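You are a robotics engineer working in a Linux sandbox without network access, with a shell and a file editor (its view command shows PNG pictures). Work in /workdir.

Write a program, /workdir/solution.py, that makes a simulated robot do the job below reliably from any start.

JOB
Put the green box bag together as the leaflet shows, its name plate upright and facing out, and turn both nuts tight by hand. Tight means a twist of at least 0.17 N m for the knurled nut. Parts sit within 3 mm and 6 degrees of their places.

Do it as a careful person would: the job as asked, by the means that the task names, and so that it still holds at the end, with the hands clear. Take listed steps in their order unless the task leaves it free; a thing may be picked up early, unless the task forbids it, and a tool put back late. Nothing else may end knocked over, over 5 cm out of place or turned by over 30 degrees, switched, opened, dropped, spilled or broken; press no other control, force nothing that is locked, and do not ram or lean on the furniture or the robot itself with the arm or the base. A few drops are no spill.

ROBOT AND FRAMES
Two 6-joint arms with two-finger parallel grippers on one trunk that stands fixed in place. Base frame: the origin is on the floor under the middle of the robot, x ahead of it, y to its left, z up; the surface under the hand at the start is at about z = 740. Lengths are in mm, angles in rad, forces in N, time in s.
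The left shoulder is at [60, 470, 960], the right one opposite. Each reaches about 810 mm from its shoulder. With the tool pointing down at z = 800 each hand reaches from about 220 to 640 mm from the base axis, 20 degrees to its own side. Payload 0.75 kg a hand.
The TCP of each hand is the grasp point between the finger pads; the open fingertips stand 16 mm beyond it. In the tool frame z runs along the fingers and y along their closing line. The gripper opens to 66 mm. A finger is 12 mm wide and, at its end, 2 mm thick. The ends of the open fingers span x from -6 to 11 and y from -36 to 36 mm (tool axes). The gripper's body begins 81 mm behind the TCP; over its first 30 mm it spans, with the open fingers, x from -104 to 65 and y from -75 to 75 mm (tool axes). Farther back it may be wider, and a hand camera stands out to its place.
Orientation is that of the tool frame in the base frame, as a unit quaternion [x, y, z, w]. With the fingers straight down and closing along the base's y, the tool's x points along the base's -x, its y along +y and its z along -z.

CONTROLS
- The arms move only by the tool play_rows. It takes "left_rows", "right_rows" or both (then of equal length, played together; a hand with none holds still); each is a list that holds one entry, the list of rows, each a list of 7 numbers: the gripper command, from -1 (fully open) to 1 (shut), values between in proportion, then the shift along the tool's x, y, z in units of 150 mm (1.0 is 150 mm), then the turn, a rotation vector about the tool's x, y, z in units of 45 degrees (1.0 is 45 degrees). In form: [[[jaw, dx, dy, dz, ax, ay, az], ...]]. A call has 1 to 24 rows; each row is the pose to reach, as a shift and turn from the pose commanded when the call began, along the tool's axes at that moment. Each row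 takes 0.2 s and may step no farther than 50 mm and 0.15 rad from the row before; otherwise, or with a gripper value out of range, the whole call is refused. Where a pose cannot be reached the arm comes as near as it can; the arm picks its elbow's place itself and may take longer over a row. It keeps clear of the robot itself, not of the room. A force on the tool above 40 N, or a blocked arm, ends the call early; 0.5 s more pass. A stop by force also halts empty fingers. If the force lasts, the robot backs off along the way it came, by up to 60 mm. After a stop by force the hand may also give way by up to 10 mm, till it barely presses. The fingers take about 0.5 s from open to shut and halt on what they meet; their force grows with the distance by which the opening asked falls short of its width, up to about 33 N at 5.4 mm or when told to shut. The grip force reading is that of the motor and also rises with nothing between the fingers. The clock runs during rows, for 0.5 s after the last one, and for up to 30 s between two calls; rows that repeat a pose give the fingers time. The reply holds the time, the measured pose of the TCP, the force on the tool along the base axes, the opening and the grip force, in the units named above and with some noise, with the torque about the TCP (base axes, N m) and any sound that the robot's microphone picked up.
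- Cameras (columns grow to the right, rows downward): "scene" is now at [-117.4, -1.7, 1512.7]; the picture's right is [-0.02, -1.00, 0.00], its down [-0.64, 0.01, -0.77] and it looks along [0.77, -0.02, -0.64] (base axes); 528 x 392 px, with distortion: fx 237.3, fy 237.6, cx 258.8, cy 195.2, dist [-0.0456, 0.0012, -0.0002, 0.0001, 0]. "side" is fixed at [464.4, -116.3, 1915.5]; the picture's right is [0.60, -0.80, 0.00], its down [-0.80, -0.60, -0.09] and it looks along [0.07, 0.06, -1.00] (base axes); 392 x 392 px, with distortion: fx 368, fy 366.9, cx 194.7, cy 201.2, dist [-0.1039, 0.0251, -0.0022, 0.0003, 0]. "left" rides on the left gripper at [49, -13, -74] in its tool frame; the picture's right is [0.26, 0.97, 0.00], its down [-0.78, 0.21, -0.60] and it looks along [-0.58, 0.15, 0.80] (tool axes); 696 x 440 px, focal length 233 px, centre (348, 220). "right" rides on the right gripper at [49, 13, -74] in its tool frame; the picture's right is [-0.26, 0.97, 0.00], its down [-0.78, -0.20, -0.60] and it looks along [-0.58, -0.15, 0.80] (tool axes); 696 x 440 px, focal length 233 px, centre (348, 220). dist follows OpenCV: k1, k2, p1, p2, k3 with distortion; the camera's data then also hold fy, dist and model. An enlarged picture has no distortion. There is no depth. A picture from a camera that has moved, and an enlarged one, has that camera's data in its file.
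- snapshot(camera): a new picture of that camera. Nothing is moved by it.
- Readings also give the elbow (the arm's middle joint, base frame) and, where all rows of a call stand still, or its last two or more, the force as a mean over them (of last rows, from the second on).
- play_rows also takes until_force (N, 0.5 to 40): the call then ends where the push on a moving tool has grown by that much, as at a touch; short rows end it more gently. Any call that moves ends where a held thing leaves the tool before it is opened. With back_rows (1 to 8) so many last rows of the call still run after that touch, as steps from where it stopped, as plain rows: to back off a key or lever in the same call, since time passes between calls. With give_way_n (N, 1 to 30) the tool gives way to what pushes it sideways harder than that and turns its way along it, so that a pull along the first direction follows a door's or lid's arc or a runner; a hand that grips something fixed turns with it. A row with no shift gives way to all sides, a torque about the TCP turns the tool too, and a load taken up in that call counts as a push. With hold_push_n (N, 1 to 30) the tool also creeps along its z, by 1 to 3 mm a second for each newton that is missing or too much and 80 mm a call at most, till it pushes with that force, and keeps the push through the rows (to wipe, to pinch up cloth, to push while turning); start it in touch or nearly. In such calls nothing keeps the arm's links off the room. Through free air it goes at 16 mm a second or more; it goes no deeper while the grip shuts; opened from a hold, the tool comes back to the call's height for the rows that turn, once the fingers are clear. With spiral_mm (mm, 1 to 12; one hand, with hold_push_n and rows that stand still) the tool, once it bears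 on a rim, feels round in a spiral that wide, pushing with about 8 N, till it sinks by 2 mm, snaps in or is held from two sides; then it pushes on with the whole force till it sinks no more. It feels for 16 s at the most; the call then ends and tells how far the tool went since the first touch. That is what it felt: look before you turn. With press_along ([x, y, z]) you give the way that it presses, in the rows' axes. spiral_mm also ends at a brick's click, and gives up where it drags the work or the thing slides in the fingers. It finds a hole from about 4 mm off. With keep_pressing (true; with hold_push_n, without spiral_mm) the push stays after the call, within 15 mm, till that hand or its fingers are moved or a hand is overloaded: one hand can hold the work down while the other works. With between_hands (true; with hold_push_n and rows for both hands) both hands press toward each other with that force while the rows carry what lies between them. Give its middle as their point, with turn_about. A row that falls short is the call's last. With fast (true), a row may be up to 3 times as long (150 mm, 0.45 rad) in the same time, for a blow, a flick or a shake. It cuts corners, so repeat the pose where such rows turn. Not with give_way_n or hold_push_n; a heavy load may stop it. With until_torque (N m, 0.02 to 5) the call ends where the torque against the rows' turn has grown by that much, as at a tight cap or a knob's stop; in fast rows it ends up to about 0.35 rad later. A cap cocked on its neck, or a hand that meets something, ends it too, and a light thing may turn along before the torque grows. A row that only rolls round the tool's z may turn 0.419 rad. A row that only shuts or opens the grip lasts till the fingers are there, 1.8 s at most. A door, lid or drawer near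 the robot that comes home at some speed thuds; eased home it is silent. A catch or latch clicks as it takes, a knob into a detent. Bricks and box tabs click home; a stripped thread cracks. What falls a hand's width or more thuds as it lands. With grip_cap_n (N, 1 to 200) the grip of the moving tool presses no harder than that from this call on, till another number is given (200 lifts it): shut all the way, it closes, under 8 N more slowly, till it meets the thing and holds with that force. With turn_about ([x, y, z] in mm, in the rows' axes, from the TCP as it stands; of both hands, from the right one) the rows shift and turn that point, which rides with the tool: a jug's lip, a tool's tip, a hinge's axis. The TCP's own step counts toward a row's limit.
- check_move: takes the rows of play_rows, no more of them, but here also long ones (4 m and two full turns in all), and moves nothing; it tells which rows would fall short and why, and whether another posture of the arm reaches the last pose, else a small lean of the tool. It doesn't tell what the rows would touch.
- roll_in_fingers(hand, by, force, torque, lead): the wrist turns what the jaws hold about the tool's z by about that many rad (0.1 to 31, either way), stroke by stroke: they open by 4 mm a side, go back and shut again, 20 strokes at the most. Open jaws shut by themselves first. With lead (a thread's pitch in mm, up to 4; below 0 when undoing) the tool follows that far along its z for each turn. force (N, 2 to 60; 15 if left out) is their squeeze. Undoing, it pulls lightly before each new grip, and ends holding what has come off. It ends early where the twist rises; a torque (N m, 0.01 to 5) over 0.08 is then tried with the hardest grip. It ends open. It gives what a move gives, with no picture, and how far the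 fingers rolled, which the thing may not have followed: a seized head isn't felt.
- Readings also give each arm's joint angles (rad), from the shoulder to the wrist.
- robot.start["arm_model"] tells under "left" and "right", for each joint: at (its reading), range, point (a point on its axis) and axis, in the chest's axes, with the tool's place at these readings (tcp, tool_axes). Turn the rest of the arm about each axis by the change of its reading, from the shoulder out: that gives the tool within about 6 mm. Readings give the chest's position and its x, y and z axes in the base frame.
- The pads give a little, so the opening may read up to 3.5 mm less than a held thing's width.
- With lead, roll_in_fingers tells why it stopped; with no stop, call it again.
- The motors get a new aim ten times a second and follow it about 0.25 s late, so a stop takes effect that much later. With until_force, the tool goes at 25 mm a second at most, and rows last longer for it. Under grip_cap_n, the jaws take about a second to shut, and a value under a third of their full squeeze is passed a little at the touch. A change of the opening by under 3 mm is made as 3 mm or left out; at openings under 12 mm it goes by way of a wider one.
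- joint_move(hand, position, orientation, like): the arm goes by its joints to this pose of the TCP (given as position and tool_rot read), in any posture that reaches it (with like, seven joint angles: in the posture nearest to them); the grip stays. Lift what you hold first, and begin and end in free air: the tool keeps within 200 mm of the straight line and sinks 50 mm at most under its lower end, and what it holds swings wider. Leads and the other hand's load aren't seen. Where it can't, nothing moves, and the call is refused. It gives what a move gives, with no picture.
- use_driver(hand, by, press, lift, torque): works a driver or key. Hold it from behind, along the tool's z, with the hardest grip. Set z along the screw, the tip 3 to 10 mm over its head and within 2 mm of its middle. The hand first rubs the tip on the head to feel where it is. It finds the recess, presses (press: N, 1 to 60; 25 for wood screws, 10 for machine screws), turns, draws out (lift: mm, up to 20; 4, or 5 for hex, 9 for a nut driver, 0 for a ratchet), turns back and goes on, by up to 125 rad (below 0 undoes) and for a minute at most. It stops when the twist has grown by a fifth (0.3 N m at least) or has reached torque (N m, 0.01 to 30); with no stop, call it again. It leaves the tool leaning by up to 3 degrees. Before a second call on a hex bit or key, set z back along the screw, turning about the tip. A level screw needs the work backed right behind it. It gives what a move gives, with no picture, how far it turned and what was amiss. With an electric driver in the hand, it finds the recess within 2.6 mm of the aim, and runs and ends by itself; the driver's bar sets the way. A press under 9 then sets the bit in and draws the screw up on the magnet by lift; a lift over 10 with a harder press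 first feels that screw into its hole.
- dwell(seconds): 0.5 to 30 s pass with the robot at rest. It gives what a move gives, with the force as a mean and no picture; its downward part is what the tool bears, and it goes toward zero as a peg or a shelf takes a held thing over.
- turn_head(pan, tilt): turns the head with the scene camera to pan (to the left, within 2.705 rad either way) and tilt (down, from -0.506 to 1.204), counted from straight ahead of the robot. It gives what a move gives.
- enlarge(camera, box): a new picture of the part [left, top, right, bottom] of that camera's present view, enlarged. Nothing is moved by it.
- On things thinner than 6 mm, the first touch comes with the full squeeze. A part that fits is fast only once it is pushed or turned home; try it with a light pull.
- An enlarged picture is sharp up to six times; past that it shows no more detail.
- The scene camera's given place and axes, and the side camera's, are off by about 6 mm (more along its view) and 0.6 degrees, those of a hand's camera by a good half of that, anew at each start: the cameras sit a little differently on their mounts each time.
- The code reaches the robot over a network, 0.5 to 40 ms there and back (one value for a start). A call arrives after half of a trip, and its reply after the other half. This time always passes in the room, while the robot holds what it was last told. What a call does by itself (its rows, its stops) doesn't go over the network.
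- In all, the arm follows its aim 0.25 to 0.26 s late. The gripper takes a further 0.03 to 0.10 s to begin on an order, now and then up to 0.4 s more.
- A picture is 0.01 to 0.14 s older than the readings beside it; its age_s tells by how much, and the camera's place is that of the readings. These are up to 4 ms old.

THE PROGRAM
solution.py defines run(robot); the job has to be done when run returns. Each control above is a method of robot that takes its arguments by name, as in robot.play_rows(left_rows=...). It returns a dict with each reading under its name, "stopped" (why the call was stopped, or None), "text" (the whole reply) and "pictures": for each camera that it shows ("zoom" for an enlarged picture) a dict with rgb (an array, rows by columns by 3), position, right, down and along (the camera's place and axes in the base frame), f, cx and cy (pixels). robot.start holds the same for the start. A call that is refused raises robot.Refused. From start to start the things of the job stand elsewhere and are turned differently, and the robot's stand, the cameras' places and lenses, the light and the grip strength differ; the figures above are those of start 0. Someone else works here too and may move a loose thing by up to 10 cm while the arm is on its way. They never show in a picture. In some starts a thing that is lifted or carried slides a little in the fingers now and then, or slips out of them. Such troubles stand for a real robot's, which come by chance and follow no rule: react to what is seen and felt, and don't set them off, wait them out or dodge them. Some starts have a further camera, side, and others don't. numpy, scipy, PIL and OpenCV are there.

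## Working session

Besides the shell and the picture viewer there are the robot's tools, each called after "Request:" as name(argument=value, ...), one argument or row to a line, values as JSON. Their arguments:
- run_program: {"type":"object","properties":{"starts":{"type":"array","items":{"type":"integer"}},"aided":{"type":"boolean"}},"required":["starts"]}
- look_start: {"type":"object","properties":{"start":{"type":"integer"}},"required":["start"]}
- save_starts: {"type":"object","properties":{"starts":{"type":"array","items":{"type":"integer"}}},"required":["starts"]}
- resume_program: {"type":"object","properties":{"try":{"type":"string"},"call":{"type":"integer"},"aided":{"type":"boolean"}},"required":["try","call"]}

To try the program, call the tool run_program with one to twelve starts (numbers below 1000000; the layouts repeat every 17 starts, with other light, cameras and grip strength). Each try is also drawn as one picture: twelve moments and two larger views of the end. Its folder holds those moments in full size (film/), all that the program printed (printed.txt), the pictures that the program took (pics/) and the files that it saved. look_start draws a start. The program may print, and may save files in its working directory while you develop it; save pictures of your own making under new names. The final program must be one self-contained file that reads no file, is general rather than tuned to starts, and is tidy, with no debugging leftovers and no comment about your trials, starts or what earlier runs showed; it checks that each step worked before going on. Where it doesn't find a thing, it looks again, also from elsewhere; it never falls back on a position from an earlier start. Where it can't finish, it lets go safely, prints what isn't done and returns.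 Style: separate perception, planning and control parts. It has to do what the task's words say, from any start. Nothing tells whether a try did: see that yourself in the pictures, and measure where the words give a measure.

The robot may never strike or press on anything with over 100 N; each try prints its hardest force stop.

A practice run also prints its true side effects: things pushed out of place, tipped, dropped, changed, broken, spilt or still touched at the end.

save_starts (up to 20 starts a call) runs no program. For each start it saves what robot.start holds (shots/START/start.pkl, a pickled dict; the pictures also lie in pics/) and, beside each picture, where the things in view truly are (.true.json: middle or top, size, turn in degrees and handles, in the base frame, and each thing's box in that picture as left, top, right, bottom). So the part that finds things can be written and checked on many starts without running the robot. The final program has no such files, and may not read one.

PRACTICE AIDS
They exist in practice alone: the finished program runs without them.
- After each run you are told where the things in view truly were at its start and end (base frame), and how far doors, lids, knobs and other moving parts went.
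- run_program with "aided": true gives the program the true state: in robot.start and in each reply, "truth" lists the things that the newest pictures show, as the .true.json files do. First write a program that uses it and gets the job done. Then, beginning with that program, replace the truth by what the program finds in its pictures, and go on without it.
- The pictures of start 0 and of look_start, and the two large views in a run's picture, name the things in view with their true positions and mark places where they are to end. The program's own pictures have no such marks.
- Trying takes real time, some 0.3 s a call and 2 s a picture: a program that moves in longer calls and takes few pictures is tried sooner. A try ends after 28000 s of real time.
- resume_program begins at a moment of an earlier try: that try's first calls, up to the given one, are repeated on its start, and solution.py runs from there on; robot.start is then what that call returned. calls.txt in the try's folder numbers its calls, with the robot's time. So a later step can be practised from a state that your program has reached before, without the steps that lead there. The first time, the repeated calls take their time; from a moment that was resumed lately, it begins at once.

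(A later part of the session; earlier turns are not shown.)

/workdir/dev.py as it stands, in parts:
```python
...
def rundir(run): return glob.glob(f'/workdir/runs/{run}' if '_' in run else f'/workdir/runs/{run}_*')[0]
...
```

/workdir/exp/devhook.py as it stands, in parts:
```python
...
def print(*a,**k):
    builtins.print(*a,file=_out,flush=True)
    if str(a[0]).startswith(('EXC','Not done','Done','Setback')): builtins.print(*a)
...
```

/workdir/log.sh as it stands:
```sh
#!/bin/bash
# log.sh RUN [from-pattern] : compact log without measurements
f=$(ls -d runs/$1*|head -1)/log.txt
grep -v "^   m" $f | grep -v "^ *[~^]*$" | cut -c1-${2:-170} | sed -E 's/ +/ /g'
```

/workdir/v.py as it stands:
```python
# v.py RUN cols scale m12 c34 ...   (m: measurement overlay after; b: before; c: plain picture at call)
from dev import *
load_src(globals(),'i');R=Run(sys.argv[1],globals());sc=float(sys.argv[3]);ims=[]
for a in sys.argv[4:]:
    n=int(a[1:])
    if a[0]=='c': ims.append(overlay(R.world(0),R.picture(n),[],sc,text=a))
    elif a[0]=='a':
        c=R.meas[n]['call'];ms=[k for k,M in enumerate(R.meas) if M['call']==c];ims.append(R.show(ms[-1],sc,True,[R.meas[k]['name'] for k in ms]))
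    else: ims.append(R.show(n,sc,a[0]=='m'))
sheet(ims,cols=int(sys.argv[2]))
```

```bash
cd /workdir; sed -i 's/cut -c1-170/cut -c1-${2:-170}/' log.sh; ./log.sh 022 700
```

```text
 review_table c425-427 1s ba29 ho79 re62 nu93 nu92 unknown []
 settle c432-435 0s True miss [0.58 0.53] sag [-1. 16. 4. 1. 2. 1.]
 take c427-440 1s nut 1 left lean 0 gap 22.4 off [-0.28 0.08 -1.86 -0.28 0.16 0.03]
 settle c444-445 0s True miss [0.5 1.02] sag [-1. 18. 2. -2. 2. 0.]
 _takes c444-452 0s True height 6.3
 settle c457-460 0s True miss [0.91 1.08] sag [ 1. 16. 7. -1. 1. 3.]
 press_on c454-463 0s right F [-1.5, -3.0, 11.9]
 _take_anew c463-468 0s nut 7.0 in hand [ 0.86 0.69 21.48] gap 23.7 bag [265.43 7.61] -88.2 helper [-0.1, -1.1, 4.0]
 _take_anew c470-478 0s nut 5.9 in hand [ 1.94 -0.41 17.84] gap 22.7 bag [267.01 9.47] -87.9 helper [1.2, -1.1, 7.6]
 _take_anew c480-488 0s nut 4.8 in hand [ 3.55 0.73 17.44] gap 22.7 bag [267.97 14.12] -88.6 helper [0.2, -0.6, 1.4]
 _take_anew c490-498 0s nut 3.7 in hand [ 2.18 -0.13 18.45] gap 22.7 bag [269.92 18.61] -89.8 helper [0.0, -0.7, 3.3]
 _take_anew c500-508 0s nut 3.0 in hand [ 2.19 -0.58 17.65] gap 23.0 bag [270.35 22.74] -90.8 helper [0.1, -0.3, 4.6]
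 _take_anew c510-518 0s nut 1.3 in hand [ 1.82 -0.37 19.12] gap 22.7 bag [269.57 25.9 ] -91.2 helper [0.4, -1.4, 2.0]
 STOP 520 play_rows stopped in row 16 (left hand): the torque grew by the amount asked; the commanded pose is now the measured one
 _take_anew c521-530 0s nut 1.3 in hand [ 1.76 0.32 19.29] gap 22.7 bag [269.53 29.17] -91.7 helper [0.2, 0.7, 0.0]
 _turn_tight c530-559 0s False 0.02/19 0.01/17 0.09/23 0.10/28 0.04/17 0.05/23 0.04/21 0.08/23 0.12/25 0.09/21 0.10/23 0.07/20 0.03/15 0.03/17 0.03/13 0.01/17 0.04/15 0.04/17 0.07/19 0.08/15 -0.01/14 0.04/21 0.05/17 0.04/14 0.07/19 0.01/7 0.04/13 0.05/16 0.04/13
 _take_anew c559-570 0s nut 1.3 in hand [ 2.67 -0.65 17.66] gap 24.0 bag [270.31 33.82] -92.7 helper [0.3, -0.2, -0.1]
 STOP 571 play_rows stopped in row 12 (left hand): the torque grew by the amount asked; the commanded pose is now the measured one
 _take_anew c572-579 0s nut 1.0 in hand [ 0.67 -0.06 19.36] gap 23.0 bag [269.29 36.02] -92.4 helper [0.1, 0.4, -0.1]
 _turn_tight c579-596 0s True 0.05/19 0.02/11 0.08/16 0.11/16 0.11/21 0.31/46 0.26/34 0.21/32 0.27/32 0.30/43 0.22/32 0.26/29 0.24/38 0.24/38 0.19/33 0.34/50 0.33/45
== _height_in_bag c604-605 0s left None
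== _height_in_bag c608-609 0s scene 1.3
== fit c425-609 7s ('nut 1',) t=932 clock 1088.2 [-0.62 -0.63 1.31 0.11 0.05 0. ]
 review_table c609-612 2s ba21 ho77 re64 nu93 unknown []
 settle c617-619 0s True miss [0.35 1.14] sag [-1. 20. 5. -0. 2. -1.]
 take c612-624 1s nut 2 left lean 0 gap 22.4 off [ 0.26 -0.07 -0.07 -0.33 0.7 0.03]
 settle c628-629 0s True miss [0.47 0.27] sag [ 1. 20. 7. -1. 1. -0.]
 settle c631-633 0s True miss [0.53 0.38] sag [ 0. 17. 12. -2. -3. -2.]
 _takes c628-640 1s True height 5.5
Setback: the right hand has no room to press on the rim
 review_table c648-650 1s ba32 ho79 re61 unknown []
 settle c654-657 0s True miss [0.72 0.53] sag [-1. 20. 5. -2. 2. 0.]
 settle c661-663 0s True miss [1.01 0.83] sag [ 1. 16. 5. -2. 1. 0.]
 press_on c658-667 0s left F [-1.3, 2.6, 8.8]
 _take_anew c667-679 1s nut 5.1 in hand [ 1.42 0.64 18.37] gap 24.0 bag [244.09 43.87] -111.2 helper [-0.7, 1.5, 8.5]
 _take_anew c681-694 0s nut 3.7 in hand [ 2.6 -0.08 18.16] gap 23.0 bag [243.34 42.96] -110.9 helper [-0.1, 0.2, 7.2]
 _take_anew c696-704 0s nut 3.2 in hand [ 1.21 -0.26 19.05] gap 23.0 bag [242.96 41.82] -110.7 helper [0.6, 0.5, 7.2]
 _take_anew c706-719 0s nut 2.8 in hand [ 2.26 0.07 18.81] gap 23.4 bag [243.14 40.41] -110.9 helper [-0.6, -0.7, 7.5]
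 STOP 720 play_rows stopped in row 20 (right hand): the torque grew by the amount asked; the commanded pose is now the measured one
 _take_anew c721-733 0s nut 3.1 in hand [-2.84 -0.29 28.41] gap 23.4 bag [243. 38.76] -110.7 helper [0.0, -0.1, 2.5]
 _take_anew c733-745 0s nut 3.5 in hand [-1.09 0.1 27.12] gap 24.0 bag [243.06 38.5 ] -110.6 helper [0.6, -0.2, 0.9]
 _take_anew c747-760 0s nut 2.7 in hand [-1.41 -0.06 26.25] gap 23.7 bag [243.02 38.69] -110.6 helper [-0.4, -0.7, 0.6]
 _take_anew c762-775 0s nut 1.9 in hand [-1.26 0. 26.67] gap 23.7 bag [243.06 38.43] -110.6 helper [0.2, 0.7, 0.1]
 STOP 777 play_rows stopped in row 19 (right hand): the torque grew by the amount asked; the commanded pose is now the measured one
 _take_anew c778-791 0s nut 1.8 in hand [-1.66 0.18 26.92] gap 23.7 bag [244.14 37.93] -111.3 helper [0.0, 0.3, 0.6]
 STOP 848 play_rows stopped in row 1 (right hand): the held thing left the tool; the commanded pose is now the measured one
bag yaw -113.56659898650207
 _turn_tight c791-862 1s False 0.13/25 0.16/28 0.09/21 0.12/28 0.07/23 0.10/27 0.11/22 0.08/20 0.15/32 0.09/17 0.08/27 0.12/26 0.06/17 0.06/17 0.06/24 0.09/15 0.06/19 0.05/21 0.06/18 0.14/30 0.04/21 0.07/25 0.09/20 0.16/27 0.03/22 0.11/16 0.06/18 0.06/22 0.08/18 0.06/21 0.09/24 0.07/24 0.06/21 0.08/26 0.09/16 0.02/14 0.07/20 0.09/25 0.16/31 0.07/19 0.14/37 0.06/21 0.05/24 0.07/23 0.13/23 0.07/15 0.06/21 0.12/26 0.12/24 0.17/33 0.16/28 0.08/20 0.09/28 0.03/19 0.10/23 0.09/23 -0.01/15 0.02/-0 -0.01/3 0.02/4 0.01/7 0.02/5 0.03/2 0.01/5 0.02/6 0.01/7 -0.01/3 0.05/1 0.00/2 0.02/7
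Setback: the right hand doesn't see the nut 2
 review_table c878-880 1s ba26 ho79 re63 unknown []
Setback: the right hand doesn't see the nut 2
 review_table c888-890 1s ba26 ho79 re63 unknown []
Setback: the right hand doesn't see the nut 2
 review_table c898-900 1s ba26 ho79 re63 unknown []
Setback: the right hand doesn't see the nut 2
 review_table c909-911 1s ba26 ho78 re63 unknown []
Setback: the right hand doesn't see the nut 2
EXC Setback('no attempts are left') ['run:2215', 'resumed:2212', 'persist:2111']
```

```bash
cd /workdir && python3 - <<'E'
from dev import *
d=pickle.load(open(rundir('022')+'/dev.pkl','rb'))
for k in list(range(460,491))+[500,510,520,530,560,580,590,596]:
    n,a,r=d['log'][k]
    if n=='play_rows': print(k,list(a)[0][0],'R',np.array(r['right_position']),r['right_ft_force'][2],'L',np.array(r['left_position']),np.array(r['left_ft_force']),r['left_joint angles'][6],r['left_finger_gap'])
E
python3 v.py 022 3 0.75 c466 c527 c577 c609 c789 c886
```

```text
460 r R [304.1 -85.8 890.3] 0.8 L [264.6 111.3 888.3] [ 0.4 -0.3  0.1] -2.787 37.1
461 r R [304.6 -84.5 869. ] 1.1 L [264.6 111.3 888.3] [ 0.7 -0.4  0.1] -2.787 37.1
462 r R [304.2 -85.2 867.5] 1.7 L [264.6 111.3 888.3] [-0.3  0.9 -0.3] -2.787 37.1
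463 r R [305.  -85.3 867.3] 11.9 L [264.6 111.3 888.3] [-0.3 -0.5 -0.6] -2.787 37.1
464 l R [305.8 -85.9 867.2] 12.7 L [264.6 111.3 888.3] [-0.1 -0.1  0. ] -2.787 37.1
465 l R [306.6 -86.  867.3] 11.9 L [264.3 111.1 891.2] [ 1.5 -1.8 -1.3] -0.003 37.1
466 l R [306.7 -86.2 867.3] 13.1 L [264.  110.3 891.9] [ 0.9  0.4 -1.9] 2.793 37.1
468 l R [306.1 -85.6 867.4] 4.0 L [266.1 111.6 892.3] [0.9 3.3 0.4] 2.794 23.7
469 l R [306.7 -86.2 866.4] 3.7 L [266.8 112.9 892. ] [0.4 1.5 0.3] 0.005 23.7
470 l R [306.2 -85.8 866.4] 3.1 L [266.8 112.6 892. ] [-0.5  1.8  0.7] -2.789 23.7
471 l R [306.1 -85.5 866.1] 3.6 L [265.1 110.3 893.1] [-0.9  1.1 -1.6] -2.8 36.5
472 l R [306.1 -85.7 866.1] 1.3 L [265.2 110.  893.4] [ 0.5 -0.4 -0.3] -0.01 36.5
473 l R [306.2 -85.8 866.1] 6.9 L [265.  109.9 893.6] [ 0.5 -1.1 -0.8] 2.794 36.5
475 l R [306.1 -85.8 866. ] 4.7 L [265.9 113.5 897.4] [ 1.5 -1.3 -2.2] 2.798 36.5
476 l R [306.  -85.8 865.9] 5.6 L [266.4 113.7 889.4] [ 0.6 -0.6  0.7] 2.805 36.5
478 l R [305.9 -85.8 866. ] 7.6 L [266.2 114.5 887.2] [-0.8  2.3  6.8] 2.798 22.7
479 l R [305.8 -85.7 865.9] 8.6 L [267.8 116.5 886.3] [0.7 2.6 6.8] 0.012 22.7
480 l R [306.  -85.9 865.9] 2.6 L [267.6 117.7 885.6] [0.  2.5 4.2] -2.782 22.7
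481 l R [306.  -85.9 865.9] 3.7 L [268.1 118.  885.6] [ 0.6  0.2 -0.6] -2.784 36.5
482 l R [305.8 -85.9 865.7] 2.5 L [266.  116.3 885.4] [-0.3  0.7  0.7] -0.007 36.5
483 l R [305.9 -86.  865.8] 6.0 L [266.  115.9 885. ] [-0.8  0.5  0.6] 2.796 36.5
485 l R [305.9 -86.  865.7] 7.1 L [267.7 118.3 895.9] [ 0.4 -3.2 -1.7] 2.798 36.5
486 l R [305.7 -86.1 865.9] 7.7 L [268.7 119.1 887.8] [ 0.4 -0.8  0.9] 2.8 36.5
488 l R [305.7 -86.  866. ] 1.4 L [268.9 121.1 885.7] [-0.2  3.3  2.1] 2.801 22.7
489 l R [305.4 -85.6 866.1] 9.2 L [268.7 120.7 884.9] [-0.3  0.   7.3] 0.002 22.7
490 l R [305.7 -85.8 866.1] 3.8 L [270.6 123.6 884.5] [-1.5  3.9  5.4] -2.796 22.7
500 l R [305.8 -86.1 866.2] 1.2 L [273.2 126.7 884.7] [-2.2  3.5  6.1] -2.791 22.7
510 l R [305.8 -85.1 866.5] 6.5 L [273.9 129.6 883.9] [-3.1  5.4  5.7] -2.796 22.7
520 l R [304.7 -86.  864.5] 0.6 L [273.8 131.6 883. ] [-0.1  0.7  6.6] -2.08 22.7
530 l R [304.7 -86.2 864.5] 0.0 L [275.  134.4 884.9] [-0.7  0.8 -0.2] 2.789 22.7
560 l R [304.7 -86.3 864.5] 0.4 L [277.8 137.6 883.8] [ 0.2 -0.2  0.4] 1.782 37.4
580 l R [304.7 -86.4 864.5] -0.1 L [275.8 139.8 884.4] [-0.3 -0.6  7.6] 2.773 22.7
590 l R [304.7 -86.4 864.5] 0.2 L [277.3 140.6 884.5] [-0.7 -0.1  1.8] 2.436 22.7
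596 l R [304.7 -86.4 864.5] 0.7 L [277.7 140.9 883.9] [0.7 1.  2.9] 2.239 23.0
```

View /workdir/pics/m.png

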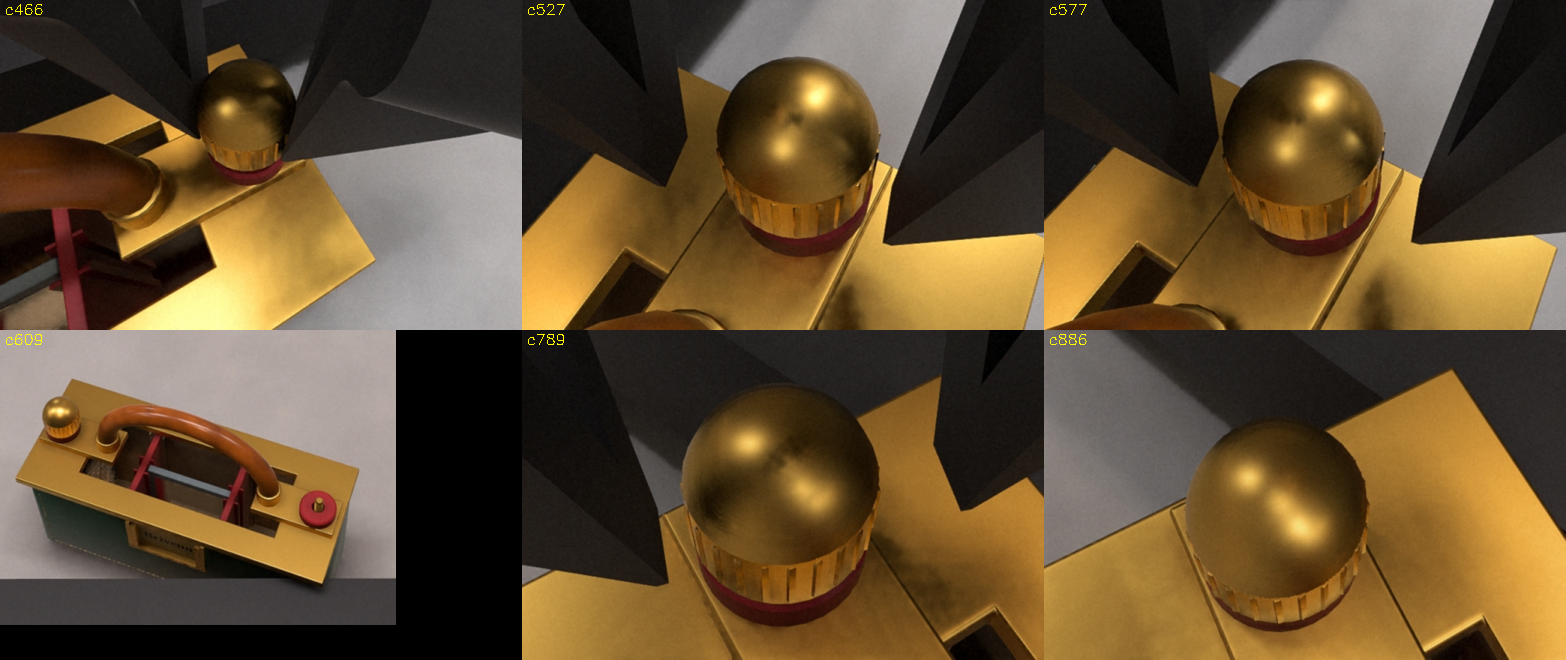

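```bash
cd /workdir && ls && wc -l src/* && cat mk.sh
```

```text
__pycache__
ba.py
bagcams.pkl
dev.py
ed.py
exp
k0.py
log.sh
mk.sh
mont.py
old
pics
res.py
runs
shots
solution.py
src
start0
t1.py
t10.py
t11.py
t12.py
t2.py
t3.py
t4.py
t5.py
t6.py
t7.py
t8.py
t9.py
v.py
    87 src/a_geometry.py
   155 src/b_shapes.py
   202 src/c_parts.py
   101 src/d_robot.py
   150 src/e_edges.py
   232 src/f_world.py
   120 src/g_search.py
   104 src/h_eyes.py
    93 src/i_planning.py
   175 src/j_plans.py
   192 src/k_control.py
   338 src/l_hands.py
   172 src/m_job.py
  2121 total
#!/bin/bash
# mk.sh LASTLETTER extra files...
u=$1; shift
fs=$(for f in src/*.py; do b=$(basename $f); [[ "${b:0:1}" < "$u" || "${b:0:1}" == "$u" ]] && echo $f; done)
cat $fs "$@" > solution.py; python3 -m py_compile solution.py
```

```bash
cd /workdir && cat src/l_hands.py
```

```text
# =============================================================================
# Control: what a hand does with a part
# =============================================================================

HOME = {hand: backward(hand, pose((200, 620 * side, 1050), pointing_down(0.3 * side))) for hand, side in SIDE.items()}
GENTLE_GRIP, TURNING_GRIP, FULL_GRIP = 9, 15, 200


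class Hand:
    def __init__(self, link, world, eyes, name):
        self.link, self.world, self.eyes, self.name = link, world, eyes, name
        self.arm, self.part, self.grip = Arm(link, world, name), None, None

    def at_home(self):
        return np.abs(self.world.joints[self.name] - HOME[self.name]).max() < 0.1

    def park(self):
        if not self.at_home():
            self.arm.travel(self.world.tool_at(self.name, HOME[self.name]))
            self.arm.jump(HOME[self.name])

    def tool_for(self, place):
        """The tool's pose that has the held part at a place."""
        return place @ inverse(self.world.relative(self.name, self.part))

    def underside(self):
        """The held part's lower corners, in the tool frame."""
        shape = kind_of(self.part).shape
        return apply(self.world.relative(self.name, self.part), box(*zip(shape.low[:2], shape.high[:2]), (0,)))

    def see(self, name, also=()):
        if name not in self.eyes.look(self.name, [name], also=also):
            raise Setback(f"the {self.name} hand doesn't see the {name}")

    def holds(self, grip):
        return grip.width - 4.5 - 10 * grip.pinch.soft < self.arm.gap < grip.width + 2.5 and self.arm.gap > 1

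    def check_hold(self):
        if not self.holds(self.grip):
            raise Setback(f"the {self.name} hand has no proper hold of the {self.part}")

    def _lift(self):
        """How high a part is lifted before it goes anywhere; the bag droops in the fingers."""
        return LIFT + (22 if self.part == "bag" else 4)

    def _check_load(self):
        self.check_hold()
        if self.part != "bag":
            self.see(self.part)

    def _note_hold(self):
        """The pads have centred the part and squared it up."""
        frame = self.world.relative(self.name, self.part) @ self.grip.pinch.frame
        across = frame[:3, 1] * np.sign(frame[1, 1])
        squared = pose(frame[:3, 3] * [1, 0, 1], turn(np.cross(across, Y)) @ frame[:3, :3])
        self.world.put(self.part, squared @ inverse(self.grip.pinch.frame), np.full(6, 1e-3), self.name)
        self.world.shake(self.part, np.array([1.2, 0.4, 1.0, 0.015, 0.025, 0.015]), self.arm.tool @ pose(PAD))
        if self.grip.pinch.soft:
            self.world.shapes[self.part] = lining_shape(round(2 * self.arm.gap + 2) / 2)

    def take(self, part, grip):
        world, arm = self.world, self.arm

        def tool(height=0.0):
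            return raised(world.place(part) @ grip.tool, height)

        shape = kind_of(part).shape
        depth = apply(world.place(part), shape.points)[:, 2].max() - apply(tool(), FINGER_TIP)[:, 2].min()
        planned = world.place(part)
        arm.open_to(WIDEST)
        arm.travel(tool(depth + 25))
        self.see(part)
        if norm(step_between(planned, world.place(part))[:3]) > 12:
            raise Setback(f"the {part} has been moved")
        arm.open_to(grip.opening)
        for _ in range(3):
            arm.settle(tool(depth + 4), FINGER_TIP[:4], -UP, 0.8)
            self.see(part)
            miss = arm.miss(tool(depth + 4), FINGER_TIP[:4], -UP)[0]
            if miss < 1.2:
                break
        if miss > 3:
            raise Setback(f"the {self.name} hand doesn't get to the {part}")
        arm.sink(tool())
        arm.shut(GENTLE_GRIP if grip.pinch.soft else FULL_GRIP)
        self.part, self.grip = part, grip
        self.check_hold()
        self._note_hold()
        arm.line(raised(tool(), self._lift()), pace=6)
        self._check_load()

    def release(self, opening):
        self.arm.open_to(opening)
        self.world.shapes[self.part], self.part = kind_of(self.part).shape, None

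    def withdraw(self, part):
        """Rises until the fingers are clear of a part."""
        top = apply(self.world.place(part), kind_of(part).shape.points)[:, 2].max()
        tips = apply(self.arm.tool, FINGER_TIP)[:, 2].min()
        self.arm.line(raised(self.arm.tool, max(top - tips, 0) + 20))
        self.arm.open_to(WIDEST)

    def set_down(self, goal):
        part = self.part
        self.arm.travel(self.tool_for(raised(goal, self._lift())))
        self._check_load()
        self.arm.settle(self.tool_for(raised(goal, self._lift() - 25)), self.underside(), -UP, 2.0, tries=4)
        self.arm.line(self.tool_for(raised(goal, -1.5)), pace=3)
        place = self.world.place(part)
        self.release(self.grip.parting)
        self.world.put(part, pose((*place[:2, 3], TABLE), rot_z(yaw_of(place))), spread(2.5, 0.1, 0.1, 1.5))
        self.withdraw(part)
        self.eyes.look(self.name, [part])

    def press_on(self, part, spots, force):
        """Presses on a part with shut fingertips, and stays there."""
        cost, tool = pressing_pose(self.world, self.name, part, spots)
        if cost == np.inf:
            raise Setback(f"the {self.name} hand has no room to press on the {part}")
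        self.arm.shut(GENTLE_GRIP)
        self.arm.travel(raised(tool, 45))
        self.arm.settle(raised(tool, 25), FINGER_TIP[:4], -UP, 1.0, tries=5)
        self.arm.sink(raised(tool, 3))
        if not self.arm.press(force, tool[2, 3]):
            raise Setback(f"the {self.name} hand doesn't meet the {part}")

    def back_off(self):
        """After a setback: gets clear of things. A part that has left the fingers counts as lost."""
        if self.part and not self.holds(self.grip):
            self.world.forget(self.part)
            self.release(min(self.arm.gap + 12, WIDEST))
        elif not self.part and self.arm.opening == 0 and self.arm.gap > 3:
            self.arm.open_to(self.arm.gap + 12)
        if not self.at_home():
            self.park()
        if not self.part:
            self.arm.open_to(WIDEST)


# =============================================================================
# Control: putting a part in
# =============================================================================

class Insertion:
    """Brings the part that a hand holds to its seat."""

    def __init__(self, hand):
        self.hand, self.arm, self.world, self.eyes = hand, hand.arm, hand.world, hand.eyes
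        self.part, self.fit, self.turned = hand.part, fit_of(hand.part), np.eye(4)

    def tool(self, height):
        return self.hand.tool_for(raised(seat_of(self.world, self.part), height) @ self.turned)

    def height(self):
        """How far the held part is above its seat."""
        return apply(inverse(seat_of(self.world, self.part)) @ self.arm.tool, self.hand.underside())[:, 2].mean()

    def sight(self):
        """Measures the held part and what it goes into."""
        self.hand.check_hold()
        shape = kind_of(self.part).shape
        mouth = apply(raised(seat_of(self.world, self.part), self.fit.entry),
                      box(*zip(shape.low[:2] - 15, shape.high[:2] + 15), (0,)))
        points = np.vstack([self.eyes.outline([self.part]), mouth])
        names = list(dict.fromkeys(["bag", *self.fit.hosts, self.part]))
        seen = self.eyes.look("scene", names, points) | self.eyes.look(self.hand.name, names, points)
        if not {self.part, "bag"} <= seen:
            raise Setback(f"the {self.part} and the bag are not both in sight")

    def line_up(self, stages):
        """Brings the held part to the first of some tool poses by sight, coming in toward the second."""
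        for _ in range(4):
            start, end = stages()[:2]
            along = unit(step_between(start, end)[:3])
            self.arm.settle(start, self.hand.underside(), along, 0.6)
            self.sight()
            across, short = self.arm.miss(stages()[0], self.hand.underside(), along)
            if across < 0.9 and short < 1.6:
                break
        if across > 3:
            raise Setback(f"the {self.part} can't be lined up with its place")

    def after_touch(self):
        self.world.shake("bag", spread(0.8, 0, 0, 0.3))
        self.world.shake(self.part, np.array([0.3, 0.1, 0.3, 0.005, 0.015, 0.005]), self.arm.tool @ pose(PAD))

    def _stages(self, corner):
        seat = seat_of(self.world, self.part)
        return [self.hand.tool_for(seat @ stage) for stage in lead_in(self.part, self.turned, corner)]

    def _steadiness(self, corner):
        """A stroke is steadiest when the shoulder keeps sinking and the elbow is well bent."""
        first, last = (self.world.joints_for(self.hand.name, tool) for tool in self._stages(corner)[:2])
        return min(last[1] - first[1], 0.005) / 0.01 + 2 * min(first[2], 1.0)

    def _sinks_to(self, tool, pace, slack):
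        self.arm.line(tool, pace=pace)
        corners = self.hand.underside()
        return (apply(self.arm.tool, corners) - apply(tool, corners))[:, 2].mean() < slack

    def _engage(self):
        """Brings the part a little way in; tells whether it went."""
        corner = max(box(BOTH, BOTH, (0,))[:, :2], key=self._steadiness)
        self.line_up(lambda: self._stages(corner))
        went = all(self._sinks_to(tool, 1.5, 4.0) for tool in self._stages(corner)[1:])
        self.after_touch()
        if went:
            self.sight()
        return went and self.height() < lead_in(self.part, self.turned, corner)[-1][2, 3] + 4.5

    def _slide_home(self):
        """Takes the part down as far as the fingers have room; tells whether it went."""
        last = Planner(self.world, self.part).release_height(self.hand.name, self.tool(0), self.hand.grip.parting)
        last = self.fit.entry / 3 if last is None else last
        heights = np.arange(last, max(self.fit.entry - 25, last + 1), 22)[::-1]
        return all(self._sinks_to(self.tool(height), 5, 6.0) for height in heights)

    def run(self):
        hand, planner = self.hand, Planner(self.world, self.part)
        carry = planner.seating(hand.name, hand.grip, self.world.relative(self.part, hand.name))
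        carry = carry if carry.hand else planner.seating(hand.name, hand.grip)
        if not carry.hand:
            raise Setback(f"the {hand.name} hand can't bring the {self.part} to its place")
        self.turned = carry.goal
        self.arm.travel(self.tool(self.fit.entry + 20))
        for _ in range(4):
            self.sight()
            if self._engage() and self._slide_home():
                hand.release(hand.grip.parting)
                self.world.put(self.part, SEATS[self.part], spread(0.7, 1.5, 0.7, 0.5), "bag")
                return hand.withdraw(self.part)
            self.after_touch()
            self.arm.line(self.tool(self.fit.entry + 15))
        raise Setback(f"the {self.part} doesn't go in")


# =============================================================================
# Control: the nuts
# =============================================================================

STROKE, NUT_OPENING = 5.6, 37.0
STROKE_SINKS = THREAD_PITCH * STROKE / (2 * np.pi)
SNUG, TIGHT = 0.08, 0.32  # N m; the reading includes the wrist's own friction


def wound_back(world, hand, tool):
    """The turn about the upright that puts the wrist, with the tool pointing down, at the start of a stroke."""
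    return pose(axes=rot_z(STROKE / 2 - SIDE[hand] * world.joints_for(hand, tool)[5]))


class ThreadStart(Insertion):
    """Sets the nut that a hand holds on its stud, and gives it its first turn."""

    def _takes(self):
        self.line_up(lambda: [self.tool(self.fit.entry + 3), self.tool(0)])
        self.arm.line(self.tool(self.fit.entry - 4), pace=1.5)
        turned = self.height() < self.fit.entry - 0.3 and self.arm.roll(STROKE, STROKE_SINKS, until_torque=SNUG)
        self.after_touch()
        self.sight()
        return turned and self.height() < self.fit.entry - 1.3

    def run(self):
        self.turned = wound_back(self.world, self.hand.name, self.tool(0))
        self.arm.travel(self.tool(self.fit.entry + 20))
        for _ in range(3):
            self.sight()
            if self._takes():
                height = self.height()
                self.arm.rise(3)
                self.hand.release(NUT_OPENING)
                return self.world.put(self.part, raised(SEATS[self.part], height), spread(0.3, 1, 0.3, 0.1), "bag")
            self.arm.roll(self.arm.rolled_to(-STROKE / 2), -STROKE_SINKS)
            self.arm.line(self.tool(self.fit.entry + 15))
        raise Setback(f"the thread doesn't take the {self.part}")


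class Tightening:
    """Runs a nut down and turns it tight, while the other hand keeps the bag from turning along."""

    def __init__(self, hand, helper, nut):
        self.hand, self.helper, self.nut, self.arm, self.world = hand, helper, nut, hand.arm, hand.world
        self.grip = next(grip for grip in all_grips(nut) if grip.lean == 0)

    def _tool(self):
        place = self.world.place(self.nut)
        return place @ wound_back(self.world, self.hand.name, place @ self.grip.tool) @ self.grip.tool

    def _take_anew(self, force):
        """Opens, winds the wrist back, and takes the nut by its knurl."""
        self.arm.open_to(NUT_OPENING)
        self.arm.roll(self.arm.rolled_to(-STROKE / 2), step=0.41)
        self.world.shake("bag", spread(1.0, 0, 0, 0.4))
        self.world.shake(self.nut, spread(0, 0.5, 0, 0))
        for _ in range(3):
            self.hand.see(self.nut, also=["handle", "rim"])
            across, short = self.arm.miss(self._tool(), PAD[None], -UP)
            if across < 2.2 and short < 2.0:
                break
            self.arm.line(raised(self._tool(), 8))
            self.arm.sink(self._tool())
        self.arm.shut(force)
        if not self.hand.holds(self.grip):
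            raise Setback(f"the {self.hand.name} hand has no proper hold of the {self.nut}")

    def _turn_tight(self):
        """Turns on in small steps; tells whether the twist got to be enough."""
        twists = [0.0]
        while len(twists) < 30 and np.mean(twists[-2:]) < TIGHT:
            self.arm.roll(0.035)
            twists.append(self.hand.link.last[self.hand.name + "_moment"][2])
        return np.mean(twists[-2:]) >= TIGHT

    def _is_down(self):
        return self.world.local[self.nut][2, 3] < SEATS[self.nut][2, 3] + 2.5

    def run(self):
        if self.hand.at_home():
            self.arm.travel(raised(self._tool(), 45))
            self.hand.see(self.nut)
            self.arm.open_to(NUT_OPENING)
            self.arm.settle(raised(self._tool(), 22), FINGER_TIP[:4], -UP, 1.0)
            self.arm.sink(self._tool())
        far_end = -np.sign(SEATS[self.nut][0, 3] * self.world.local["rim"][0, 0])
        self.helper.press_on("rim", box(far_end * np.array([80, 95]), (-30, 30), (6,)), 7.0)
        for _ in range(14):
            self._take_anew(TURNING_GRIP)
            if self.arm.roll(STROKE, STROKE_SINKS, until_torque=SNUG):
                self.world.local[self.nut] = raised(self.world.local[self.nut], -STROKE_SINKS)
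                continue
            self._take_anew(FULL_GRIP)
            if self._is_down() and self._turn_tight():
                self.arm.open_to(NUT_OPENING)
                self.hand.withdraw(self.nut)
                self.helper.arm.rise(50)
                return self.helper.arm.open_to(WIDEST)
        raise Setback(f"the {self.nut} doesn't get tight")
```

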